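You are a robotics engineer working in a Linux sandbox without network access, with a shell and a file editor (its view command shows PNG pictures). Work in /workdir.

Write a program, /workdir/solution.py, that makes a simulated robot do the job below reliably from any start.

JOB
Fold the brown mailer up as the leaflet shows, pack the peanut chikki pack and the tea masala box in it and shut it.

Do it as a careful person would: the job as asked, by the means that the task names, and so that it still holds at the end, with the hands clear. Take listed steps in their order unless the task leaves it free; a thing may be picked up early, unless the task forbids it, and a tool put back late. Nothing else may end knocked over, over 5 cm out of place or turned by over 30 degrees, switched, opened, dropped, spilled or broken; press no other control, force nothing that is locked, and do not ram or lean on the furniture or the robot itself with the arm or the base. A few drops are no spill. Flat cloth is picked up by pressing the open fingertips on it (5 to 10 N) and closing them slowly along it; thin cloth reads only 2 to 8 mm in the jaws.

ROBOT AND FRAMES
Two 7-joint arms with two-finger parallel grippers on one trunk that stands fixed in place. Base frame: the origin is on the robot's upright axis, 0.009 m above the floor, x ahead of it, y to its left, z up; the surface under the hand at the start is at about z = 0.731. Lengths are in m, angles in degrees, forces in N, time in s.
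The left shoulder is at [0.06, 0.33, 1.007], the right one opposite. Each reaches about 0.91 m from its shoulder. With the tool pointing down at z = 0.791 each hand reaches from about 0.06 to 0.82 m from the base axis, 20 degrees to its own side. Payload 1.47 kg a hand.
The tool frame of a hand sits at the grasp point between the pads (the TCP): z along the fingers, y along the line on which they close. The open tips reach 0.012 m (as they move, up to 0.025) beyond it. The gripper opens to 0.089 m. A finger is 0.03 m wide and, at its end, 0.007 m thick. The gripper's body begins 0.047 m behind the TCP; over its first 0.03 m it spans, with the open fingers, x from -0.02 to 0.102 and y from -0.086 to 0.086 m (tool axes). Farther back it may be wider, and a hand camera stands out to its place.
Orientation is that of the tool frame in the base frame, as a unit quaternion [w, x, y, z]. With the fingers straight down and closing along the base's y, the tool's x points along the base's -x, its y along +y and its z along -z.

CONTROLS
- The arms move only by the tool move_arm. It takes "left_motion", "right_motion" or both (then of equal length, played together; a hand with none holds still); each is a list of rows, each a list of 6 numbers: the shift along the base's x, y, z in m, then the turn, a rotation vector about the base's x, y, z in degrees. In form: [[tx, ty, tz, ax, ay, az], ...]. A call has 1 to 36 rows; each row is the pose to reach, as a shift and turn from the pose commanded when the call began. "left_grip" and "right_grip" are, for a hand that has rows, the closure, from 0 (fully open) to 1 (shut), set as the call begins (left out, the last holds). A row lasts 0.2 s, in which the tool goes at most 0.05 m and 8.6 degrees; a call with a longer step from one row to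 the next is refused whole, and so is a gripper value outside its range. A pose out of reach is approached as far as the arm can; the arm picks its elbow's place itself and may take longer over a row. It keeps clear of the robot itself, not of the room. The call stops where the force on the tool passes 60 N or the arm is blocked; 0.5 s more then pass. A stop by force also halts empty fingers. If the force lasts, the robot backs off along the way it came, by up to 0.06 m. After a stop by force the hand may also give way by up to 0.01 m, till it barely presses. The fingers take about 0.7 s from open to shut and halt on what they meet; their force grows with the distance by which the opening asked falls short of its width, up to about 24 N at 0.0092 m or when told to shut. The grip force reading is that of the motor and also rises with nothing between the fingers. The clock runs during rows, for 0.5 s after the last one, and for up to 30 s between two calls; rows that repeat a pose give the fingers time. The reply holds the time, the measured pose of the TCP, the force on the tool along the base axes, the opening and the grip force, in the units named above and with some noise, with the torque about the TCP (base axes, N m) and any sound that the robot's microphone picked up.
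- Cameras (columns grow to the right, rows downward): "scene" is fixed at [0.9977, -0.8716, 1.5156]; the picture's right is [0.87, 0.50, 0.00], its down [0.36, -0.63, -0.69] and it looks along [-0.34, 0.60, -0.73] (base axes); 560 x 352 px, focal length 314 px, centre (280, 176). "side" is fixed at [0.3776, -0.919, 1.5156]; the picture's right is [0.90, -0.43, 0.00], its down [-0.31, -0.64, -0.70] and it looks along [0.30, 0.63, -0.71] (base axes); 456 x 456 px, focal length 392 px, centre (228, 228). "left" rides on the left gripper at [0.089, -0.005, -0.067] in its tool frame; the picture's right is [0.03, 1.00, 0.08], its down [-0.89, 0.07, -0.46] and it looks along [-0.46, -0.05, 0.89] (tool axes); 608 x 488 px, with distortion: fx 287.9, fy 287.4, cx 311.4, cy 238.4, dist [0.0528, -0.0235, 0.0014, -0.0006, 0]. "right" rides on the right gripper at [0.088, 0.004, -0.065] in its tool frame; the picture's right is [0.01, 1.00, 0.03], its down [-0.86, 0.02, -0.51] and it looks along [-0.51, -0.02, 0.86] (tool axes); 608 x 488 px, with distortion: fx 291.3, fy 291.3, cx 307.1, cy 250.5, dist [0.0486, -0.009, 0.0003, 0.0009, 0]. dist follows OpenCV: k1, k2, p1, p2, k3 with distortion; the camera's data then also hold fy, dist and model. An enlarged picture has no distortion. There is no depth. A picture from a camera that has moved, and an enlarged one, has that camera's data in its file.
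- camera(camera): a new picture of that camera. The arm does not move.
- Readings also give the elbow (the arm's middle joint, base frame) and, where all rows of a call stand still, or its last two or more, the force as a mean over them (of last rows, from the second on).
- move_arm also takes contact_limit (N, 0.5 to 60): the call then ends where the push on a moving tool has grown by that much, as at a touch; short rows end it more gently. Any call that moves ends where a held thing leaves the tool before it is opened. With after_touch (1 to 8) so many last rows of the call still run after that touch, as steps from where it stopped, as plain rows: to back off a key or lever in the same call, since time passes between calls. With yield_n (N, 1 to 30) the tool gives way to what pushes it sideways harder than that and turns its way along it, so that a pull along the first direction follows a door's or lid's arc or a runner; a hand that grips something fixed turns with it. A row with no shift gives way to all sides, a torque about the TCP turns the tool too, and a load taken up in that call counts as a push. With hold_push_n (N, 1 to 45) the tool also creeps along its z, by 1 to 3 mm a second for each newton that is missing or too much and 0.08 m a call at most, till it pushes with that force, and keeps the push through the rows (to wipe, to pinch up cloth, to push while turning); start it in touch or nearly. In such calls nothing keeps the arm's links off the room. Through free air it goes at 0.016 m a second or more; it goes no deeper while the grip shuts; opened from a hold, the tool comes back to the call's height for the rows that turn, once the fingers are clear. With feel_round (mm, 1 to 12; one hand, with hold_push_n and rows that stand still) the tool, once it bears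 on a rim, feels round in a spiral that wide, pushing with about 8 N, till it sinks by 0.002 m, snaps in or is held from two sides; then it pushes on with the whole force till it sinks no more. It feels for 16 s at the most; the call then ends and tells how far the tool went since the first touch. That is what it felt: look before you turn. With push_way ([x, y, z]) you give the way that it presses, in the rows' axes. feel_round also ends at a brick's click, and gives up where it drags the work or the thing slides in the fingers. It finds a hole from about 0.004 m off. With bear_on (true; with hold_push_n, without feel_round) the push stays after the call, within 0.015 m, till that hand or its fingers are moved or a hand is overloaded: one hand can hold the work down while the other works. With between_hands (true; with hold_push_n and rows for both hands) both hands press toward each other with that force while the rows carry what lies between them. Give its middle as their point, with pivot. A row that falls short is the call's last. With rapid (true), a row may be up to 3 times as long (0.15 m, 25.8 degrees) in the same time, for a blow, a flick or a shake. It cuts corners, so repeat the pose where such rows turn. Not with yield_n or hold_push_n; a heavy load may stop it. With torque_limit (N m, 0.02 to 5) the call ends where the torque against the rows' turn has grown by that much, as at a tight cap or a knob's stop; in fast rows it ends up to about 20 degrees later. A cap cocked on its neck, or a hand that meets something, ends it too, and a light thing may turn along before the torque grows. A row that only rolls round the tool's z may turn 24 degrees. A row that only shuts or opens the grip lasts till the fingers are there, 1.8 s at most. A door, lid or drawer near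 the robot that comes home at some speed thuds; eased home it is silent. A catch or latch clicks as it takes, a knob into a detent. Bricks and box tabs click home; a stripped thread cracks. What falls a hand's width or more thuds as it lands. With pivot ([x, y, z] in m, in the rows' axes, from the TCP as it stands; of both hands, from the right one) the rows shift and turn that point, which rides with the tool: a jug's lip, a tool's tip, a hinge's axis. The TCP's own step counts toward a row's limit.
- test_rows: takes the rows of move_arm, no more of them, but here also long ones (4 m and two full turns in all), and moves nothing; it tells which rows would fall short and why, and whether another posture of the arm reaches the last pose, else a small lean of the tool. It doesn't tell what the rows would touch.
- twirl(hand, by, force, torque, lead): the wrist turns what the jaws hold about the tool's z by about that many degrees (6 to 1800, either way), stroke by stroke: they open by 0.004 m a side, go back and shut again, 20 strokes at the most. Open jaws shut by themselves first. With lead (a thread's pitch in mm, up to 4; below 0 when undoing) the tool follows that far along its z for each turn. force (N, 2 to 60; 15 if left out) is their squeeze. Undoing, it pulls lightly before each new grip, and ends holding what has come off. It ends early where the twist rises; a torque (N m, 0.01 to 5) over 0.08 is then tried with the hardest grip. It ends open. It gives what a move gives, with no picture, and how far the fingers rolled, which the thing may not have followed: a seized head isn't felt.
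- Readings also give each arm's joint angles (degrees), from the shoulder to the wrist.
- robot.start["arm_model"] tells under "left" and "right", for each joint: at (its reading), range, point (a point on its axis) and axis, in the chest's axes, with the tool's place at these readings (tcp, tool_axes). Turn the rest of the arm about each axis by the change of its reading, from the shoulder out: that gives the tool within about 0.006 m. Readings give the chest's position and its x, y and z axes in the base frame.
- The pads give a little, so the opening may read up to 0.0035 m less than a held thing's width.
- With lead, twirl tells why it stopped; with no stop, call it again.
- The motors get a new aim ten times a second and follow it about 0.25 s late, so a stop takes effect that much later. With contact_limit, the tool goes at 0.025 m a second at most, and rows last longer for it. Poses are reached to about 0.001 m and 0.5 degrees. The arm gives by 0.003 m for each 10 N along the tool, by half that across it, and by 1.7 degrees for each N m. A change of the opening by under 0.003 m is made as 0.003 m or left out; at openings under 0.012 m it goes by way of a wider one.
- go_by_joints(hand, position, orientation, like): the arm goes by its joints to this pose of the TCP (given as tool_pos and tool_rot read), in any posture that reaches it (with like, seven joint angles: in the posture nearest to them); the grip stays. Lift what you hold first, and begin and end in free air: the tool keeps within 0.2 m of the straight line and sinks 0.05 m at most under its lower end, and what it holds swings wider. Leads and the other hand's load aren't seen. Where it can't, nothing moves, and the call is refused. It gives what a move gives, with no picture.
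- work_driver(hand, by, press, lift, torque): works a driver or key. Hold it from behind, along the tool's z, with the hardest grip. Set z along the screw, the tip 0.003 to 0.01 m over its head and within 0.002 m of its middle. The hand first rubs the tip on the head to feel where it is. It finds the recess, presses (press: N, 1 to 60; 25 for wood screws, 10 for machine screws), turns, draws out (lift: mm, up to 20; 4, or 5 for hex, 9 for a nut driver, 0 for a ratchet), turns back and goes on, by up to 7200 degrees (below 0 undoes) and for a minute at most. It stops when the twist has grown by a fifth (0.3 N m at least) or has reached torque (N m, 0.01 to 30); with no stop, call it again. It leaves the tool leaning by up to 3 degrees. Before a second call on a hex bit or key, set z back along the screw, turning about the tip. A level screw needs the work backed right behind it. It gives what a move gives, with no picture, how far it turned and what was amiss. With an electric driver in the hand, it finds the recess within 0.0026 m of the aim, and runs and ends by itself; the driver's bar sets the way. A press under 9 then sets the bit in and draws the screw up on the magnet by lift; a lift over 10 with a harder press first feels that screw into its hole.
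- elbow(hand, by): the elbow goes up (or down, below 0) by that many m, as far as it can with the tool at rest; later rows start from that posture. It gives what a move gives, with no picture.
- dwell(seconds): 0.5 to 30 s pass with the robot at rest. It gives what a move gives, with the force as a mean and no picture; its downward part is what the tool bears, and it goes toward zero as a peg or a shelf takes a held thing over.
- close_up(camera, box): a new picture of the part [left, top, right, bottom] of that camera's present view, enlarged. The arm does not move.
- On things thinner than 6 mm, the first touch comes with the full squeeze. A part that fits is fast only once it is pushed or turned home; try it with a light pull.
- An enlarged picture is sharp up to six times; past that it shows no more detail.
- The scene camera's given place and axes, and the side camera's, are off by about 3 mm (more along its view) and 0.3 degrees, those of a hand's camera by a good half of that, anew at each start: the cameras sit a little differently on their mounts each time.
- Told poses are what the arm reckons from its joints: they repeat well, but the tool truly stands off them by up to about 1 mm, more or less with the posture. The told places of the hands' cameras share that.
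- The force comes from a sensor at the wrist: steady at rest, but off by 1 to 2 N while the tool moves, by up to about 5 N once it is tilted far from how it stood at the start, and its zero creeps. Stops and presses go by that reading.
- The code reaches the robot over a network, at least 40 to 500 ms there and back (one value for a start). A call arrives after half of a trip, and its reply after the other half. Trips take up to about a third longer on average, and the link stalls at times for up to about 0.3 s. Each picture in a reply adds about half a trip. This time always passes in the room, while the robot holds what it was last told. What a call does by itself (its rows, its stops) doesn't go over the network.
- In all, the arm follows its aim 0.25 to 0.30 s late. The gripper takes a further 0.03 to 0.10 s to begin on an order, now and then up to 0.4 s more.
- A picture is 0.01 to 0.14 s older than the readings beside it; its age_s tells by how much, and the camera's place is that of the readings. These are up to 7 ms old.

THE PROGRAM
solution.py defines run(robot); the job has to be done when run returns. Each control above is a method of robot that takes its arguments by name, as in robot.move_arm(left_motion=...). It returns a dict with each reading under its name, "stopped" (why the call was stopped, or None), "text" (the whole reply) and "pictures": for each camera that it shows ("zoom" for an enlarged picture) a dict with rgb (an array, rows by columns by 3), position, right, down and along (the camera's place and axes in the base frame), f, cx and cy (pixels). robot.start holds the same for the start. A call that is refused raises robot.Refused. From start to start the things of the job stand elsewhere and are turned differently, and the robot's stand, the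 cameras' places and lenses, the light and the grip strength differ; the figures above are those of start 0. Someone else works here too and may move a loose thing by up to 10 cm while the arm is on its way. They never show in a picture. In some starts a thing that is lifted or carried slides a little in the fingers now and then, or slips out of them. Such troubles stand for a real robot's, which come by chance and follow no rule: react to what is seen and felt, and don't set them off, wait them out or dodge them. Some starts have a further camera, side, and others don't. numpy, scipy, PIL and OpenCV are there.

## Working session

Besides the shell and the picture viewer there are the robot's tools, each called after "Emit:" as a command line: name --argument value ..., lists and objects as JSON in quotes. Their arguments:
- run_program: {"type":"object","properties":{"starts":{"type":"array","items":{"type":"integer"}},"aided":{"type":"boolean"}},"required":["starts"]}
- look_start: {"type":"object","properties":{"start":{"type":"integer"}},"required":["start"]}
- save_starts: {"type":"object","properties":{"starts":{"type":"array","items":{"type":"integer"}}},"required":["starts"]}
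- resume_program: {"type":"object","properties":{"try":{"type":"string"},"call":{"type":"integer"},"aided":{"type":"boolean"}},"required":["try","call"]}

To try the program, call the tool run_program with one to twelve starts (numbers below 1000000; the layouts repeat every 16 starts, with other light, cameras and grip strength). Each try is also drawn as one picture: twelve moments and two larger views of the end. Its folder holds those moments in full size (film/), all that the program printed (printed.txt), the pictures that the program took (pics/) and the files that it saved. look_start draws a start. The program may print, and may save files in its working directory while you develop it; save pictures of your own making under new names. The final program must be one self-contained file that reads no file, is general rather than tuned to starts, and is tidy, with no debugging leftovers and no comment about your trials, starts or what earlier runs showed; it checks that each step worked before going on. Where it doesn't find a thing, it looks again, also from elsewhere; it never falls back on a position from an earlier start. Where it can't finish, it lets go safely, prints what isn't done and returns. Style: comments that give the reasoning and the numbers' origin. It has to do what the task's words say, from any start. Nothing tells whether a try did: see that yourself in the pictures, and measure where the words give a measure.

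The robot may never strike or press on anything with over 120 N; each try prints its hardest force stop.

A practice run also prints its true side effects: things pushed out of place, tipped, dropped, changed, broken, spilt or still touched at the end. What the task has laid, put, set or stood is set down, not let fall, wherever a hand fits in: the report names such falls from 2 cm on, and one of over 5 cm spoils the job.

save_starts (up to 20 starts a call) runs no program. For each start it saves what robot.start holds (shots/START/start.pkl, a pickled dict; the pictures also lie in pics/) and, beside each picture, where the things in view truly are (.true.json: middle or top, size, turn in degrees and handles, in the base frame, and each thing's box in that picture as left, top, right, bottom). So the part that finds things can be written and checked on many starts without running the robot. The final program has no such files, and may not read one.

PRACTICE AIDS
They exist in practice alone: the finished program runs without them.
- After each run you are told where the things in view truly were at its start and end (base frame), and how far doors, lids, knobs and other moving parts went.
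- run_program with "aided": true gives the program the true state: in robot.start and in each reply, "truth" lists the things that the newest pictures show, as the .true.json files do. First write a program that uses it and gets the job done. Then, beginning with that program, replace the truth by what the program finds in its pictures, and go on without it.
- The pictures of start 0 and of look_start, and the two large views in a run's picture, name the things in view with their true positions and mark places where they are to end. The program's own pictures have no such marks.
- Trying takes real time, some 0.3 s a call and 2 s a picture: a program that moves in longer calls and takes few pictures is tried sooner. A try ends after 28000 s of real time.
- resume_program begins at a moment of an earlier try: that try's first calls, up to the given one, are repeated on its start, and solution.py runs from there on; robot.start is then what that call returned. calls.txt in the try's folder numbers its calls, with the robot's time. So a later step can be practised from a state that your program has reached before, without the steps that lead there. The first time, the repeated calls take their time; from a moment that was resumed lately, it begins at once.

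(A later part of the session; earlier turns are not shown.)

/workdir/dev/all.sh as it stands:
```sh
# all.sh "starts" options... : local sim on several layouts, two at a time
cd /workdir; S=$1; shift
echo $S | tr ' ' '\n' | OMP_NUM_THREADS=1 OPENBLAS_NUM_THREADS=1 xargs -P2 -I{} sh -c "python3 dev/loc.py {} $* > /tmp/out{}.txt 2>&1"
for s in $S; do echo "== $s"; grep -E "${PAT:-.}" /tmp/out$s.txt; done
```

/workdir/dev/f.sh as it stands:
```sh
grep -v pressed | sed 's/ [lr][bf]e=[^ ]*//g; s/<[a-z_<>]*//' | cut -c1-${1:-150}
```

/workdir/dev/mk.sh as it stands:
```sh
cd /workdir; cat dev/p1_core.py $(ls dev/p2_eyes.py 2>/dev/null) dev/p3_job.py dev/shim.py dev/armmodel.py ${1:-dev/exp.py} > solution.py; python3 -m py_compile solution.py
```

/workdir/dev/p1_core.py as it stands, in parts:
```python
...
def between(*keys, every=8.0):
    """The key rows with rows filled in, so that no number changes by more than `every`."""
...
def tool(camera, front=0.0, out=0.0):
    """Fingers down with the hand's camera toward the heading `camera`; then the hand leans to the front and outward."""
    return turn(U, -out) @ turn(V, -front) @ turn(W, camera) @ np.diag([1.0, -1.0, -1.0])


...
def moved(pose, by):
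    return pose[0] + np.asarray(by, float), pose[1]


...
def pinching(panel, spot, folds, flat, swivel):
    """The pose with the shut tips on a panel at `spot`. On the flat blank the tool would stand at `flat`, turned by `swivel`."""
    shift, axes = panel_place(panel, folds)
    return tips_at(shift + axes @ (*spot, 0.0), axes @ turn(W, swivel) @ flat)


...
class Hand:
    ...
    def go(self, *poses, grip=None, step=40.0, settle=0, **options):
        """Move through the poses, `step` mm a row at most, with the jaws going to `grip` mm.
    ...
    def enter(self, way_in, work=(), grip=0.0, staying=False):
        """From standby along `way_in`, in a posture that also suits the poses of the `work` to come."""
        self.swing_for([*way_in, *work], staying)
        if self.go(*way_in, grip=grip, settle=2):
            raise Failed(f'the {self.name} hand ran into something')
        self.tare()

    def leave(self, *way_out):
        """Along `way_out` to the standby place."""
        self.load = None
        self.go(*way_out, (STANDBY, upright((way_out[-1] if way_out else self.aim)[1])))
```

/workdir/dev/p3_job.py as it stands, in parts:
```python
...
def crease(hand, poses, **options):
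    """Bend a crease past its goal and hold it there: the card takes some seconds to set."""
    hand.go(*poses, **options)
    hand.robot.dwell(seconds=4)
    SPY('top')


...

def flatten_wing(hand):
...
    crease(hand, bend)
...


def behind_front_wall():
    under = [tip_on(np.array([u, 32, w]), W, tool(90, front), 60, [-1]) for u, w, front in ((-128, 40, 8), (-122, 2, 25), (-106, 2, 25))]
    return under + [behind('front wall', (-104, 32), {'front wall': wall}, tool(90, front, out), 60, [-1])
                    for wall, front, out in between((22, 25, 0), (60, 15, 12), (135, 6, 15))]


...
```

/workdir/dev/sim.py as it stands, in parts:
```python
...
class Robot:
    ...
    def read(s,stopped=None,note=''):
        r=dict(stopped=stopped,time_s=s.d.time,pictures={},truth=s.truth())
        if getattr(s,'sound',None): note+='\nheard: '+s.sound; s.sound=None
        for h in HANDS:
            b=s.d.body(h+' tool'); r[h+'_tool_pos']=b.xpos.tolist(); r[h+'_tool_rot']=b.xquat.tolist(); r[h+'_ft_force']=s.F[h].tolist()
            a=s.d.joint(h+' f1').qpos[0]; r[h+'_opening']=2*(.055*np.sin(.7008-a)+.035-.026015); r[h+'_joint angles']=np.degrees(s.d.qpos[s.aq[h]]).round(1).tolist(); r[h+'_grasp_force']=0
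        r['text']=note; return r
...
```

```bash
cd /workdir; python3 - <<'EOF'
s=open('dev/p3_job.py').read()
a=s.index("def flatten_wing"); b=s.index("def behind_front_wall")
s=s[:a]+'''def flatten_wing(hand):
    def at(wall, wing, v=112):
        return pinching('left lid wing', (178, v), {'back wall': wall, 'left lid wing': wing}, tool(0, 0, 90), -30)
    way_in = [moved(at(68, 24, 175), 40 * W), at(68, 24, 160), at(68, 24)]
    bend = [at(*folds) for folds in between((68, 24), (100, 24), (100, -22))]
    way_out = [at(78, 0), at(78, 0, 160), moved(at(78, 15, 180), 40 * W)]
    hand.enter(way_in, bend + way_out, grip=60)
    hand.go(bend[0], grip=0, settle=2)
    crease(hand, bend)
    hand.go(at(100, 0), at(89, 0), way_out[0])
    hand.go(way_out[0], grip=50)
    hand.leave(*way_out)


'''+s[b:]
open('dev/p3_job.py','w').write(s)
EOF
sh dev/mk.sh; time PAT="TRUTH (back|held|locked)|^#|Error|Failed" sh dev/all.sh "2 3 5 8 13 15" q=1 away=1 | grep -v "^#[0-9]*  *[a-z_<]* [lr] \[.*knuckle-\(lid\|.lw\):[01]" | sh dev/f.sh 190
```

```text
== 2
#21 swing_for enter r [-130.   260.   230.1] F [0. 0. 0.] o0 ['poor reach 1 [-38. -29.  59. 128.  26.  70. 108.]']
#33  crease l [-99.3  51.4 142.9] F [ 2.4 -0.4  0.4] o80  L.pad-lf:3 L.pad-lid:3 R.body-lf:0
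#36  leave l [-129.9  260.   230. ] F [0. 0. 0.] o80  L.pad-lid:2 R.body-lf:0 L.pad-lf:1
  TRUTH back #48 bw=71 | [558.6 119.  750. ] -3.6
#56 swing_for enter l [-130.  260.  230.] F [0. 0. 0.] o50 ['poor reach 11 [ 29. -19. -33. 131. -12.  66.  88.]']
#166 swing_for enter l [-130.  260.  230.] F [0. 0. 0.] o0  R.knuckle-lid:0
  TRUTH held #173 bw=86 fw=80 llw=4 riw=9 row=48 rwt=26 | [561.4 118.9 750. ] -5.7
  TRUTH locked #210 bw=85 fw=82 llw=4 riw=99 row=89 rwt=81 | [561.8 119.  750. ] -5.9
  TRUTH locked #270 bw=82 fw=82 liw=100 llw=4 low=89 lwt=81 riw=100 row=89 rwt=81 | [557.1 118.4 750. ] -5.8
== 3
  TRUTH back #48 bw=70 llw=2 | [599.6  18.1 745. ] 16.5
#56 swing_for enter l [-130.  260.  230.] F [0. 0. 0.] o50 ['poor reach 10 [ 50. -26. -30. 137. -14.  66. 135.]']
#167 swing_for enter l [-130.  260.  230.] F [0. 0. 0.] o0  R.knuckle-lid:0
  TRUTH held #174 bw=89 fw=80 llw=4 riw=7 row=47 rwt=26 | [601.4  19.7 745. ] 14.8
#204  leave r [-130.  260.  230.] F [0. 0. 0.] o-0  L.body-lfe:2
  TRUTH locked #210 bw=90 fw=82 llw=4 riw=99 row=89 rwt=81 | [601.4  20.8 745. ] 14.7
  TRUTH locked #271 bw=82 fw=82 liw=99 llw=4 low=89 lwt=81 riw=99 row=89 rwt=81 | [596.4  18.8 745. ] 14.6
== 5
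  TRUTH back #47 bw=71 rlw=3 | [616.1 -14.1 750. ] -24.5
#49  leave l [-84.9 258.  220.2] F [0. 0. 0.] o0 ['left hand out of reach row 9 by 71 q [ -2.  69.  85.  21. 103. -95. -88.]'] L.pad-base:0 L.finger-base:1
#55 swing_for enter r [-130.  260.  230.] F [0. 0. 0.] o50 ['poor reach 10 [ 76. -34. -46. 136. -25.  71. 159.]']
#166 swing_for enter r [-130.  260.  230.] F [0. 0. 0.] o-0  L.knuckle-lid:0
  TRUTH held #173 bw=89 fw=80 liw=7 low=47 lwt=26 rlw=5 | [617.2 -16.6 750. ] -22.4
  TRUTH locked #209 bw=90 fw=82 liw=99 low=89 lwt=81 rlw=5 | [616.9 -17.8 750. ] -22.4
  TRUTH locked #270 bw=82 fw=82 liw=99 low=89 lwt=80 riw=99 rlw=5 row=89 rwt=81 | [612.  -15.7 750. ] -22.4
== 8
  TRUTH back #49 bw=71 llw=2 | [595.8 -42.  735. ] 13.1
#167 swing_for enter l [-130.  260.  230.] F [0. 0. 0.] o-0  R.knuckle-lid:0 R.knuckle-rlw:0
  TRUTH held #174 bw=89 fw=80 llw=4 riw=8 row=47 rwt=26 | [596.4 -40.5 735. ] 11.6
#192  lock_inner_wall r [-11.8  88.4  48.2] F [-1.3 -0.1 -0.7] o10 ['heard: click, click'] R.pad-row:32 R.pad-riw:52 L.body-lfe:4
#194  lock_inner_wall r [-10.4  86.7  47.3] F [-1.1 -1.1  6.1] o15  L.body-lfe:2 R.pad-row:26 R.pad-riw:25
#196  lock_inner_wall r [-12.1  87.  109. ] F [0. 0. 0.] o30  L.body-lfe:2 R.pad-row:22 R.pad-riw:23
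#197  lock_inner_wall r [-12.1  87.   99. ] F [0. 0. 0.] o0  L.body-lfe:2
#205  leave r [-130.  260.  230.] F [0. 0. 0.] o-0  L.body-lfe:2
#207  holding_ears l [-7.5 90.9 39.4] F [0. 0. 0.] o24  L.body-lfe:0 L.pad-lfe:1
  TRUTH locked #211 bw=89 fw=82 llw=4 riw=99 row=89 rwt=81 | [596.6 -39.2 735. ] 11.5
  TRUTH locked #271 bw=82 fw=82 liw=99 llw=4 low=89 lwt=81 riw=100 row=89 rwt=80 | [592.4 -41.1 735. ] 11.6
== 13
  TRUTH back #51 bw=71 llw=2 | [591.4 -73.8 737. ] 16.7
#60 swing_for enter l [-130.  260.  230.] F [0. 0. 0.] o50 ['poor reach 10 [ 88. -27. -51. 133. -23.  67. 156.]']
#171 swing_for enter l [-130.  260.  230.] F [0. 0. 0.] o-0  R.knuckle-lid:0 R.knuckle-rlw:0
  TRUTH held #178 bw=89 fw=80 llw=5 riw=8 row=47 rwt=26 | [592.2 -72.5 737. ] 15.6
#209  leave r [-130.  260.  230.] F [0. 0. 0.] o-0  L.body-lfe:2
  TRUTH locked #215 bw=88 fw=82 llw=5 riw=99 row=89 rwt=81 | [591.  -72.3 737. ] 15.3
  TRUTH locked #276 bw=82 fw=82 liw=99 llw=5 low=89 lwt=81 riw=99 row=89 rwt=81 | [586.6 -74.  737. ] 15.2
== 15
    raise Failed(f'the {self.name} hand ran into something')
solution.Failed: the right hand ran into something
#36 swing_for enter r [-130.   260.1  230.1] F [0. 0. 0.] o80 ['poor reach 10 [118. -40. -59. 131. -35.  76.  63.]']
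#44  leave r [-130.  260.  230.] F [0. 0. 0.] o50 ['right hand out of reach row 12 by 11 q [ 100.   23.  -70.  102. -157.  -71.  175.]']
  TRUTH back #47 bw=70 rlw=2 | [595.3  46.9 749. ] -42.1
#55 swing_for enter r [-129.9  260.   230.1] F [0. 0. 0.] o50 ['poor reach -8 [-25. -39.  58. 131.  34.  75. 148.]'] L.fore-right f-1 finger:80
#57  enter r [-87.4  45.6 102.5] F [0.1 0.  0. ] o75 [' stopped force']
real	1m41.364s
user	2m57.983s
sys	0m0.530s
```

```bash
cd /workdir && ls -la . dev && cat dev/p1_core.py
```

```text
.:
total 68
drwxr-xr-x  8 agent agent  4096 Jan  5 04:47 .
drwxr-xr-x 22 root  root   4096 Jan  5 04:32 ..
drwxr-xr-x  2 agent agent  4096 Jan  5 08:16 __pycache__
drwxr-xr-x  2 agent agent  4096 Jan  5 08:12 dev
drwxr-xr-x  2 agent agent  4096 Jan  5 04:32 pics
drwxr-xr-x 28 agent agent  4096 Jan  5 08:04 runs
drwxr-xr-x 18 agent agent  4096 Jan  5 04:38 shots
-rw-r--r--  1 agent agent 33616 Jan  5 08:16 solution.py
drwxr-xr-x  3 agent agent  4096 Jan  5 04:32 start0

dev:
total 21944
drwxr-xr-x 2 agent agent    4096 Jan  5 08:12 .
drwxr-xr-x 8 agent agent    4096 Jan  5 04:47 ..
-rw-r--r-- 1 agent agent  501608 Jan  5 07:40 a.png
-rw-r--r-- 1 agent agent     306 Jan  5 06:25 all.sh
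-rw-r--r-- 1 agent agent 5763288 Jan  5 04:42 all_left.png
-rw-r--r-- 1 agent agent 5750657 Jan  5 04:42 all_right.png
-rw-r--r-- 1 agent agent 4296131 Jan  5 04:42 all_scene.png
-rw-r--r-- 1 agent agent 4456472 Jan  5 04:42 all_side.png
-rw-r--r-- 1 agent agent    1499 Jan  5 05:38 armmodel.py
-rw-r--r-- 1 agent agent 1533953 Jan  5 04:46 blank.png
-rw-r--r-- 1 agent agent     914 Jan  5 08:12 exp.py
-rw-r--r-- 1 agent agent     390 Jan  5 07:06 exp2.py
-rw-r--r-- 1 agent agent     710 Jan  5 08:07 exp3.py
-rw-r--r-- 1 agent agent     891 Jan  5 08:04 exp4.py
-rw-r--r-- 1 agent agent      82 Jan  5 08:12 f.sh
-rw-r--r-- 1 agent agent     516 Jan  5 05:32 lay.py
-rw-r--r-- 1 agent agent    9548 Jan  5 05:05 lib0.py
-rw-r--r-- 1 agent agent    1254 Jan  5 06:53 loc.py
-rw-r--r-- 1 agent agent     148 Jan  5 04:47 log.sh
-rw-r--r-- 1 agent agent     173 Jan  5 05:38 mk.sh
-rw-r--r-- 1 agent agent   16533 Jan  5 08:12 p1_core.py
-rw-r--r-- 1 agent agent   10050 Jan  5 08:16 p3_job.py
-rw-r--r-- 1 agent agent    7985 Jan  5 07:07 p3_overbend_draft.txt
-rw-r--r-- 1 agent agent    1081 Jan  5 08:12 reach.py
-rw-r--r-- 1 agent agent    4620 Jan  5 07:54 shim.py
-rw-r--r-- 1 agent agent   17528 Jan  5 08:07 sim.py
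-rw-r--r-- 1 agent agent    1604 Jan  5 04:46 tools.py
-rw-r--r-- 1 agent agent     728 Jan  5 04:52 z.py
import re
from contextlib import contextmanager

import cv2
import numpy as np
from scipy.optimize import least_squares
from scipy.spatial.transform import Rotation

U, V, W = np.eye(3)


class Failed(Exception):
    """A step that could not be made to work."""


def sin(degrees):
    return np.sin(np.radians(degrees))


def cos(degrees):
    return np.cos(np.radians(degrees))


def heading(degrees):
    return np.array([cos(degrees), sin(degrees), 0.0])


def turn(axis, degrees):
    return cv2.Rodrigues(np.asarray(axis, float) * np.radians(degrees))[0]


def turn_between(start, end):
    """Rotation vector, in degrees, that takes one orientation to another."""
    return Rotation.from_matrix(end @ start.T).as_rotvec(degrees=True)


def between(*keys, every=8.0):
    """The key rows with rows filled in, so that no number changes by more than `every`."""
    keys = np.array(keys, float)
    rows = [keys[0]]
    for a, b in zip(keys, keys[1:]):
        rows += list(np.linspace(a, b, int(np.ceil(np.abs(b - a).max() / every)) + 1)[1:])
    return rows


# ---------------------------------------------------------------- the blank

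CARD = 3.0


def rectangle(u0, u1, v0, v1):
    return [(u0, v0), (u1, v0), (u1, v1), (u0, v1)]


def blank_panels():
    """name: (parent, a point of the crease, the crease's axis, outline), all on the flat blank."""
    panels = {
        'base': (None, None, None, rectangle(-54, 54, -93, 93)),
        'front wall': ('base', (-54, 0), V, [(-54, -90), (-54, 90), (-117, 90), (-117, 11), (-109, 8), (-106, 0),
                                             (-109, -8), (-117, -11), (-117, -90)]),
        'back wall': ('base', (54, 0), -V, rectangle(54, 117, -90, 90)),
        'lid': ('back wall', (117, 0), -V, rectangle(117, 221, -81, 81)),
        'lid flap': ('lid', (221, 0), -V, [(221, -77), (260, -77), (272, -71), (278, -58), (278, 58), (272, 71),
                                           (260, 77), (221, 77)]),
    }
    ear = [(57, 90), (114.5, 90), (113, 115), (99.5, 139.5), (61, 139.5), (57, 135.5)]
    wing = [(119.5, 81), (215, 81), (197, 136), (163, 136), (144, 123), (128, 106), (121, 92)]
    for side, s in (('left ', 1), ('right ', -1)):
        for name, parent, crease, outline in (
                ('front ear', 'front wall', 90, [(-u, v) for u, v in ear]),
                ('back ear', 'back wall', 90, ear),
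                ('outer wall', 'base', 93, rectangle(-55.5, 55.5, 93, 156)),
                ('wall top', side + 'outer wall', 156, rectangle(-51.5, 51.5, 156, 163.3)),
                ('inner wall', side + 'wall top', 163.3, [(-51, 163.3), (51, 163.3), (48, 223.5), (-48, 223.5)]),
                ('lid wing', 'lid', 81, wing)):
            panels[side + name] = (parent, (0, s * crease), s * U, [(u, s * v) for u, v in outline])
    return panels


PANELS = blank_panels()


def panel_place(name, folds):
    """(shift, rotation) that take a panel's flat (u, v, 0) to its mid-plane with the creases at `folds`."""
    parent, crease, axis, _ = PANELS[name]
    if parent is None:
        return W * CARD / 2, np.eye(3)
    shift, rotation = panel_place(parent, folds)
    folded = rotation @ turn(axis, folds.get(name, 0.0))
    return shift + (rotation - folded) @ (*crease, 0.0), folded


class Mailer:
    """What is known of the mailer: its frame in the robot's, and the angle of each crease."""

    def __init__(self):
        self.origin = np.zeros(3)
        self.yaw = 0.0
        self.folds = {name: 0.0 for name in PANELS if name != 'base'}

    @property
    def axes(self):
        return turn(W, self.yaw)


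# ---------------------------------------------------------------- the hands

WIDEST = 88.9
STANDBY = np.array([-130.0, 260.0, 230.0])


def tool(camera, front=0.0, out=0.0):
    """Fingers down with the hand's camera toward the heading `camera`; then the hand leans to the front and outward."""
    return turn(U, -out) @ turn(V, -front) @ turn(W, camera) @ np.diag([1.0, -1.0, -1.0])


def tip_z(opening):
    """How far the tips reach past the TCP: they swing on 55 mm links, from 12 mm when open to 25 mm when shut."""
    return np.sqrt(55.0 ** 2 - (opening / 2 - 9.0) ** 2) - 30.0


def put(point, rotation, local):
    """The pose that brings the tool's point `local` to `point`."""
    return np.asarray(point, float) - rotation @ local, rotation


def moved(pose, by):
    return pose[0] + np.asarray(by, float), pose[1]


def tips_at(point, rotation, opening=0.0):
    return put(point, rotation, (0.0, 0.0, tip_z(opening)))


def tip_on(point, normal, rotation, opening=0.0, fingers=(-1, 1)):
    """The pose in which those fingers' tips just touch a face at `point`, from the side of its normal."""
    corners = np.array([(s * x, finger * (opening / 2 + y), tip_z(opening) - back)
                        for x, y, back in ((12, 0, 0), (12, 6, 0), (15, 0, 3), (15, 6, 3), (5, 13, 9))
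                        for s in (-1, 1) for finger in fingers])
    middle = np.array([0.0, np.mean(fingers) * (opening / 2 + 3), tip_z(opening)])
    standoff = ((middle - corners) @ rotation.T @ normal).max()
    return put(point + standoff * normal, rotation, middle)


def behind(panel, spot, folds, rotation, opening=0.0, fingers=(-1, 1)):
    """The pose with the tips on a panel's outer face, at the place `spot` of the flat blank."""
    shift, axes = panel_place(panel, folds)
    return tip_on(shift + axes @ (*spot, -CARD / 2), -axes[:, 2], rotation, opening, fingers)


def pinching(panel, spot, folds, flat, swivel):
    """The pose with the shut tips on a panel at `spot`. On the flat blank the tool would stand at `flat`, turned by `swivel`."""
    shift, axes = panel_place(panel, folds)
    return tips_at(shift + axes @ (*spot, 0.0), axes @ turn(W, swivel) @ flat)


def upright(rotation):
    """The orientation without its lean."""
    return Rotation.align_vectors([-W], [rotation[:, 2]])[0].as_matrix() @ rotation


def in_rows(poses, step):
    """The way from the first pose through the others, cut into rows that the robot takes (8.6 degrees at most)."""
    rows = []
    for (start, start_rotation), (end, end_rotation) in zip(poses, poses[1:]):
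        twist = turn_between(start_rotation, end_rotation)
        count = int(np.ceil(max(np.linalg.norm(end - start) / step, np.linalg.norm(twist) / 8.2, 1.0)))
        rows += [(start + (end - start) * k / count, turn(twist, k / count) @ start_rotation) for k in range(1, count + 1)]
    return rows


class Arm:
    """The kinematics of one arm, from the robot's own model of it."""

    def __init__(self, model, chest):
        self.at = np.array(model['at'])
        self.low, self.high = np.array(model['range']).T
        self.points = np.array(model['point']) * 1000 + chest
        self.axes = np.array(model['axis']) / np.linalg.norm(model['axis'], axis=1)[:, None]
        self.tcp = np.array(model['tcp']) * 1000 + chest
        self.tool = Rotation.from_matrix(np.array(model['tool_axes']).T).as_matrix()

    def forward(self, joints):
        """The TCP's position and orientation, their Jacobians, and points along the arm from elbow to hand."""
        shift, rotation, points, axes = np.zeros(3), np.eye(3), [], []
        for point, axis, angle in zip(self.points, self.axes, joints - self.at):
            points.append(shift + rotation @ point)
            axes.append(rotation @ axis)
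            rotation = rotation @ turn(axis, angle)
            shift = points[-1] - rotation @ point
        tcp = shift + rotation @ self.tcp
        rotation = rotation @ self.tool
        limb = np.vstack([np.linspace(points[3], points[5], 6), tcp - np.outer((220, 160, 100), rotation[:, 2])])
        return tcp, rotation, np.cross(axes, tcp - points).T, np.transpose(axes), limb

    def solve(self, pose, joints):
        """The joints nearest to those given that reach a pose, and by how many mm they miss it."""
        lever = 300.0  # mm that weigh as much as a radian
        for _ in range(40):
            position, rotation, linear, angular, _ = self.forward(joints)
            error = np.r_[(pose[0] - position) / lever, np.radians(turn_between(rotation, pose[1]))]
            if np.linalg.norm(error) * lever < 0.3:
                break
            jacobian = np.vstack([linear / lever, angular])
            step = jacobian.T @ np.linalg.solve(jacobian @ jacobian.T + 1e-3 * np.eye(6), error)
            joints = np.clip(joints + np.degrees(step) * min(1, 0.3 / np.abs(step).max()), self.low, self.high)
        return joints, np.linalg.norm(error) * lever


class Hand:
    """One hand, driven in the mailer's frame. The right one sees that frame mirrored, so each stroke
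    is written once, for the left hand and the left half of the blank."""

    def __init__(self, robot, mailer, name):
        self.robot, self.mailer, self.name = robot, mailer, name
        self.side = 1 if name == 'left' else -1
        self.mirror = np.diag([1.0, self.side, 1.0])
        self.arm = Arm(robot.start['arm_model'][name], np.array(robot.start['chest position']) * 1000)
        self.reply = robot.start
        self.target = self.measured()
        self.zero = np.zeros(3)
        self.other, self.load, self.carrying = None, None, False

    def reading(self, what):
        return np.array(self.reply[f'{self.name}_{what}'], float)

    def measured(self):
        return self.reading('tool_pos') * 1000, Rotation.from_quat(np.roll(self.reading('tool_rot'), -1)).as_matrix()

    @property
    def axes(self):
        return self.mailer.axes @ self.mirror

    def to_base(self, pose):
        return self.mailer.origin + self.axes @ pose[0], self.axes @ pose[1] @ self.mirror

    def from_base(self, pose):
        return self.axes.T @ (pose[0] - self.mailer.origin), self.axes.T @ pose[1] @ self.mirror

    @property
    def aim(self):
        return self.from_base(self.target)

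    @property
    def pose(self):
        return self.from_base(self.measured())

    @property
    def opening(self):
        return float(self.reading('opening')) * 1000

    @property
    def force(self):
        """The force on the tool since the last tare."""
        return self.axes.T @ (self.reading('ft_force') - self.zero)

    def tare(self):
        self.zero = self.reading('ft_force')

    def go(self, *poses, grip=None, step=40.0, settle=0, **options):
        """Move through the poses, `step` mm a row at most, with the jaws going to `grip` mm.
        `settle` rows at the end stand still, which gives a mean force. Tells whether the move was stopped."""
        rows = in_rows([self.target, *map(self.to_base, poses)], step)
        rows += rows[-1:] * settle
        if grip is not None:
            options[self.name + '_grip'] = float(np.clip(1 - grip / WIDEST, 0, 1))
        while rows:
            part, (start, start_rotation) = rows[:36], self.target
            options[self.name + '_motion'] = [np.r_[(position - start) / 1000, turn_between(start_rotation, rotation)].tolist()
                                              for position, rotation in part]
            self.reply = self.robot.move_arm(**options)
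            self.target, done = part[-1], len(part)
            if self.reply['stopped'] or 'out of reach' in self.reply['text']:
                self.target = self.measured()
            if self.reply['stopped']:
                self.other.bear_again(self.reply)
                # Card that has touched both fingers counts as held, so sliding off it ends the call too.
                let_go = re.search(r'row (\d+).*left the tool', self.reply['text'])
                if not let_go or self.carrying:
                    return True
                done = int(let_go[1]) - 1
            rows = rows[done:]
        return False

    def shift(self, by, **options):
        position, rotation = self.aim
        return self.go((position + by, rotation), **options)

    def give(self):
        """mm that the tips give way per newton: the joint servos' stiffness (N m/rad) and the wrist's own."""
        _, rotation, linear, *_ = self.arm.forward(self.reading('joint angles'))
        servos = linear @ np.diag(1e-3 / np.array([1330, 1330, 880, 880, 880, 700, 700])) @ linear.T
        return self.axes.T @ (servos + rotation @ np.diag([0.17, 0.17, 0.33]) @ rotation.T) @ self.axes

    def bear(self, force, within):
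        """Lean on what lies ahead till it pushes back with `force`. False if nothing does within so many mm."""
        size, start, self.load = np.linalg.norm(force), self.pose[0], None
        for _ in range(12):
            missing = force - self.force
            if abs(missing @ force) / size < 0.8 + 0.1 * size:
                self.load = force
                return True
            if np.linalg.norm(self.pose[0] - start) > within:
                break
            self.shift(-0.9 * self.give() @ missing, step=4, settle=2)
        return False

    def bear_again(self, reply):
        """A stop of the other hand takes this one's push off as well."""
        if self.load is not None:
            self.reply = reply
            self.target = self.to_base(moved(self.pose, -self.give() @ self.force))
            self.bear(self.load, within=10)

    def let_up(self):
        """Take the load off the way it was put on, so that nothing is dragged."""
        self.load = None
        self.shift(self.give() @ self.force, step=5)

    def room(self, joints, rows, staying):
        """Degrees left to the nearest joint stop while the arm follows the rows; below 0 if it cannot.
        A joint that has to race (50 degrees a row), as near a straight wrist, counts like a stop, and so does
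        nearing the other arm (links 100 mm thick). A hand that is staying leaves the other half of the mailer free."""
        least, other = 25.0, self.other.arm.forward(self.other.reading('joint angles'))[4]
        for pose in rows:
            before = joints
            joints, miss = self.arm.solve(self.to_base(pose), before)
            limb = self.arm.forward(joints)[4]
            gap = np.linalg.norm(limb[:, None] - other, axis=2).min() - 100
            if staying:
                gap = min(gap, self.side * limb[0, 1] - 100, (limb[5] - self.mailer.origin) @ self.axes[:, 1] - 20)
            margins = [*(joints - self.arm.low), *(self.arm.high - joints), 50 - np.abs(joints - before).max(),
                       gap / 2, -miss if miss > 1 else 99]
            if min(margins) < least: self.why = int(np.argmin(margins))
            least = min(least, *margins)
            if least < -30:
                break
        return least

    def swing_for(self, poses, staying=False, dry=False):
        """Go to the standby place by the joints, in a posture from which the poses can be followed.
        The wrist cannot roll right round, so both ways round and several elbow swings are tried."""
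        standby = STANDBY, upright(poses[0][1])
        position, rotation = self.to_base(standby)
        poses = in_rows([standby, *poses], 50)
        reach = position - self.arm.points[0]
        inward = -self.side * np.degrees(np.arctan2(reach[1], reach[0]))
        postures = []
        for swing in (0, 35, -35, 70, -70):
            for roll in (-110, 0, 110):
                joints, miss = self.arm.solve((position, rotation), np.array([inward - swing, 0, swing, 110, 0, 80, roll]))
                if miss < 1:
                    postures.append((self.room(joints, poses, staying) - 0.1 * abs(swing), joints.tolist(), swing, getattr(self, 'why', -1)))
            if postures and max(postures)[0] > 15:
                break
        self.dbg = max(postures)
        if dry: return postures
        self.reply = self.robot.go_by_joints(
            hand=self.name, position=(position / 1000).tolist(), like=max(postures)[1],
            orientation=np.roll(Rotation.from_matrix(rotation).as_quat(), 1).tolist())
        self.target = self.measured() if self.reply['stopped'] else (position, rotation)

    def enter(self, way_in, work=(), grip=0.0, staying=False):
        """From standby along `way_in`, in a posture that also suits the poses of the `work` to come."""
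        self.swing_for([*way_in, *work], staying)
        if self.go(*way_in, grip=grip, settle=2):
            raise Failed(f'the {self.name} hand ran into something')
        self.tare()

    def leave(self, *way_out):
        """Along `way_out` to the standby place."""
        self.load = None
        self.go(*way_out, (STANDBY, upright((way_out[-1] if way_out else self.aim)[1])))
```

```bash
cd /workdir && cat dev/p3_job.py dev/exp.py
```

```text
# ---------------------------------------------------------------- holding the blank

@contextmanager
def holding(hand, way_in, grip, force):
    """The hand presses down at the end of `way_in` while the other one works."""
    hand.enter(way_in, grip=grip, staying=True)
    force = min(force, 21 / hand.give()[2, 2])
    if not (hand.bear(3 * W, within=12) and hand.bear(force * W, within=6)):
        raise Failed('the mailer could not be held down')
    yield
    hand.let_up()
    hand.leave(*way_in[::-1])


def holding_at(hand, u, v, grip, opening=0):
    return holding(hand, [tip_on(np.array([u, v, w]), W, grip, opening) for w in (100, 6)], opening, 38)


# ---------------------------------------------------------------- folding

def crease(hand, poses, **options):
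    """Bend a crease past its goal and hold it there: the card takes some seconds to set."""
    hand.go(*poses, **options)
    hand.robot.dwell(seconds=4)
    SPY('top')


def prise(hand, panel, edge, camera, push, spring, then=(), roll=0.0):
    """Crease a flap that lies flat on the table: a pad squeezes against its free edge and lifts it by friction."""
    out, opening = heading(camera + 90), 75.0
    grip = turn(heading(camera), -5.5) @ turn(out, -roll) @ tool(camera)

    def edge_at(angle):
        shift, axes = panel_place(panel, {panel: angle})
        return shift + axes @ (*edge, 0.0), axes

    beside = tip_on(np.array([*edge, 0.0]) + 7 * out, W, grip, opening, [-1])
    hand.enter([moved(beside, 70 * W), moved(beside, 2 * W)], then, grip=opening)
    down = 3 * W if hand.bear(3 * W, within=3) else 0 * W
    hand.shift(-3 * out, step=3, settle=2)
    if not hand.bear(push * out + down, within=8):
        raise Failed(f'the edge of the {panel} was not felt')
    start, give = hand.aim[0] + hand.give() @ hand.force - edge_at(0)[0], hand.give()
    arc = []
    for angle in (2, *range(5, 56, 5)):
        point, axes = edge_at(angle)
        arc.append((start + point - give @ axes @ (push * out - spring * min(1, angle / 10) * W), grip))
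    hand.go(*arc, settle=2)
    lifted = hand.force[2] < 0 or hand.force @ out > 1
    return lifted


def by_the_wing(start, end):
    return [pinching('left lid wing', (176, 106), {'back wall': wall, 'left lid wing': 45}, tool(0, 0, 90), 0)
            for wall, in between([start], [end])]


def by_the_flap(start, end, v=77):
    poses = []
    for wall, in between([start], [end]):
        shift, axes = panel_place('lid flap', {'back wall': wall})
        poses.append(put(shift + axes @ (232, v, -CARD / 2), tool(15 - 0.7 * wall, 28 - 0.14 * wall, 52), (-15.5, -40, tip_z(80) - 24)))
    return poses


def take_wing(hand):
    arc = by_the_wing(0, 55)
    under = [tip_on(np.array([176, v, 2.0]), W, arc[0][1], 60, [-1]) for v in (140, 116)]
    prise(hand, 'left lid wing', (188, 136), 0, 6, 1.7, under + arc + by_the_flap(12, 133), roll=10)
    hand.go(moved(hand.aim, (0, 35, 0)), moved(under[0], (0, 10, 15)), *under, grip=60, step=15)
    hand.go(arc[0], grip=0, step=5, settle=3)


def raise_back_wall(hand):
    hand.go(*by_the_wing(0, 55), *by_the_wing(55, 22), settle=2)
    hand.go(hand.aim, moved(hand.aim, (0, 45, 0)), *by_the_flap(12, 12, 150), by_the_flap(12, 12)[0], grip=80)
    crease(hand, by_the_flap(12, 133))
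    hand.leave(*by_the_flap(133, 55), *by_the_flap(55, 55, 160))


def flatten_wing(hand):
    def at(wall, wing, v=112):
        return pinching('left lid wing', (178, v), {'back wall': wall, 'left lid wing': wing}, tool(0, 0, 90), -30)
    way_in = [moved(at(68, 24, 175), 40 * W), at(68, 24, 160), at(68, 24)]
    bend = [at(*folds) for folds in between((68, 24), (100, 24), (100, -22))]
    way_out = [at(78, 0), at(78, 0, 160), moved(at(78, 15, 180), 40 * W)]
    hand.enter(way_in, bend + way_out, grip=60)
    hand.go(bend[0], grip=0, settle=2)
    crease(hand, bend)
    hand.go(at(100, 0), at(89, 0), way_out[0])
    hand.go(way_out[0], grip=50)
    hand.leave(*way_out)


def behind_front_wall():
    under = [tip_on(np.array([u, 32, w]), W, tool(90, front), 60, [-1]) for u, w, front in ((-128, 40, 8), (-122, 2, 25), (-106, 2, 25))]
    return under + [behind('front wall', (-104, 32), {'front wall': wall}, tool(90, front, out), 60, [-1])
                    for wall, front, out in between((22, 25, 0), (60, 15, 12), (135, 6, 15))]


def prise_front_wall(hand):
    path = behind_front_wall()
    prise(hand, 'front wall', (-117, 32), 90, 10, 2.9, path)
    hand.go(*path[:2], grip=60, step=15)


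def raise_front_wall(hand):
    path = behind_front_wall()
    crease(hand, path[2:], step=15)
    hand.leave(*path[:6:-1], moved(path[7], (-30, 0, 20)), moved(path[7], (-40, 0, 80)))


def fold_back_ear(hand):
    wall = hand.mailer.folds['back wall']

    def grip(round_, lean):
        return turn(V, 90 - wall) @ turn(W, round_) @ tool(0, out=lean)

    def hooked(ear, v):
        shift, axes = panel_place('left back ear', {'back wall': wall, 'left back ear': ear})
        return put(shift + axes @ (96, v, 0), grip(52, 55), (-15.5, 0, tip_z(0) - 20))

    path = [hooked(ear, v) for ear, v in between((-10, 155), (-10, 139), (45, 137))]
    path += [behind('left back ear', (79, v), {'back wall': wall, 'left back ear': ear}, grip(round_, lean))
             for ear, v, round_, lean in between((55, 122, 52, 52), (95, 120, 60, 40), (160, 127, 80, 45))]
    hand.enter([moved(path[0], (-40, 50, 70)), path[0]], path)
    crease(hand, path, step=15)
    hand.leave(*path[:-13:-1], moved(path[-12], (0, 25, 0)), moved(path[-12], (-30, 60, 70)))


def fold_front_ear(hand):
    wall = hand.mailer.folds['front wall']
    path = [behind('left front ear', (-79, 126), {'front wall': wall, 'left front ear': ear}, tool(0, 90 - wall + front, 22))
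            for ear, front in between((-20, 3), (90, 0), (163, -10))]
    hand.enter([moved(path[0], (-40, 20, 70)), path[0]], path)
    crease(hand, path, step=15)
    hand.leave(*path[:-13:-1], moved(path[-12], (0, 25, 0)), moved(path[-12], (-20, 40, 70)))


def on_the_ears(walls, part):
    lean = np.maximum(walls - 55, 7) + part * (88 - walls)  # of the line from a wall's crease to the fingertip
    u, w = (-1, 1) * (54 - 64 * sin(lean)), 64 * cos(lean) - 1.5
    opening = np.hypot(u[1] - u[0], w[1] - w[0]) - 6
    return tips_at((u.mean(), 84, w.mean()), tool(90, np.degrees(np.arctan2(w[1] - w[0], u[1] - u[0]))), opening), opening


@contextmanager
def holding_ears(hand):
    helper, walls = hand.other, np.array([hand.mailer.folds['front wall'], hand.mailer.folds['back wall']])
    pose, opening = on_the_ears(walls, 0)
    above = [moved(pose, (-50, 0, 90)), moved(pose, (0, 0, 15))]
    helper.enter(above, grip=opening)
    for part in np.linspace(0, 1, 6):
        pose, opening = on_the_ears(walls, part)
        helper.go(pose, grip=opening, step=6); SPY('pressed', ('scene', 'left', 'right'))
    pinch = tips_at((8, 89.5, 31), tool(0, 35), CARD)
    way_in = [moved(pinch, (-60, 0, 110)), moved(pinch, (-15, 0, 55)), pinch]
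    hand.enter(way_in, grip=24, staying=True)
    hand.go(pinch, grip=0, settle=2)
    helper.leave(moved(pose, (-3, 0, 30)), above[0])
    hand.bear(30 * W, within=6)
    yield
    hand.let_up()
    hand.go(hand.aim, grip=24)
    hand.leave(*way_in[::-1])


def behind_side_wall(keys, opening, finger):
    return [behind('left inner wall', (0, 163.3 + along), {'left outer wall': outer, 'left wall top': fold / 2, 'left inner wall': fold / 2},
                   tool(0, front, out), opening, [finger]) for outer, fold, along, front, out in between(*keys)]


def raise_outer_wall(hand):
    under = [tip_on(np.array([0, v, w]), W, tool(0, 0, 45), 60, [-1]) for v, w in ((240, 17), (230, 2), (212, 2))]
    lift = behind_side_wall([(5, 38, 46, 10, 45), (25, 40, 40, 25, 45), (88, 40, 40, 25, 45), (88, 100, 40, 25, 35)], 60, -1)
    prise(hand, 'left wall top', (0, 223.5), 0, 6, 1.7, under + lift)
    SPY('prised')
    hand.go(moved(hand.aim, (0, 35, 0)), *under, grip=60, step=15)
    SPY('under')
    crease(hand, lift, step=18)
    back = behind_side_wall([(88, 100, 40, 25, 35), (35, 35, 40, 25, 45)], 60, -1)
    hand.leave(*back, moved(back[-1], (0, 60, 50)))


def astride(opening, out, w=21.0, gap=-2.0):
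    return put((-10, 94.5 + gap, w), tool(0, 30, out), (-13, -opening / 2, tip_z(opening)))


def lock_inner_wall(hand):
    roll = [astride(50, out, w, gap) for out, w, gap in between((52, 43, 20), (52, 41, 5), (44, 21, 5), (40, 21, -2), (27, 21, -2))]
    pinch = [(astride(opening, out), opening) for opening, out in between((46, 19), (42, 10), (32, -4), (26, -3), (20, -1), (14, 2), every=9)]
    hand.enter([moved(roll[0], (0, 110, 5))], roll + [astride(10, 0)], grip=50)
    hand.go(*roll[:3], step=12, settle=2)
    SPY('over')
    hand.go(*roll[3:], step=5, settle=2)
    SPY('roll')
    for pose, opening in pinch:
        hand.go(pose, grip=opening, step=6)
        if opening < 35: SPY('roll %d' % opening)
    for _ in range(5):
        hand.go(astride(10, 1, gap=0), grip=0, settle=5)
        SPY('shut')
        if hand.opening < 11:
            break
    hand.go(astride(17, -10, 17, 7), settle=3)
    SPY('pushed')
    ridge = tip_on(np.array([0, 87, 72]), W, tool(0, 30))
    hand.go(astride(10, 0, gap=0), moved(ridge, 10 * W), grip=30)
    hand.go(moved(ridge, 10 * W), ridge, grip=0, step=5, settle=2)
    hand.tare()
    hand.bear(3 * W, within=9) and hand.bear(20 * W, within=4)
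    SPY('seated')
    hand.let_up()
    hand.leave(moved(ridge, (-30, 0, 50)))


@contextmanager
def holding_front_wall(hand):
    def gripping(wall):
        shift, axes = panel_place('front wall', {'front wall': wall})
        return tips_at(shift + axes @ (-84, 45, 0), turn(V, wall - 90) @ tool(90, 0, 15), CARD)
    wall = hand.mailer.folds['front wall']
    way_in = [moved(gripping(wall), (-10, 15, 70)), gripping(wall)]
    hand.enter(way_in, grip=24, staying=True)
    hand.go(gripping(wall), grip=0, settle=2)
    hand.bear(30 * W, within=6)
    yield
    hand.let_up()
    hand.go(hand.aim, grip=24)
    hand.leave(*way_in[::-1])
def run(robot):
    robot, mailer, near, far = begin(robot); T = lambda t: true_state(robot, mailer, ('scene', 'left', 'right'), tag=t)
    with holding_at(far, 145, 55, tool(0, 30, 10)): take_wing(near)
    with holding_at(far, -38, 55, tool(90, 38, 18)): raise_back_wall(near); flatten_wing(near); T('back')
    with holding_at(far, 22, -20, tool(90, 8, 40)): prise_front_wall(near)
    with holding_at(far, 27, 35, tool(115, 0, 12)):
        raise_front_wall(near); T('front raised')
        fold_back_ear(near)
        fold_front_ear(near); T('ears')
    with holding_at(near, 0, 50, tool(90, 0, 12)):
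        fold_back_ear(far)
        fold_front_ear(far); T('ears')
        raise_outer_wall(far); T('outer')
    with holding_ears(near): T('held'); lock_inner_wall(far)
    T('locked')
    with holding_front_wall(far):
        raise_outer_wall(near); T('outer')
        lock_inner_wall(near)
    T('locked')
```

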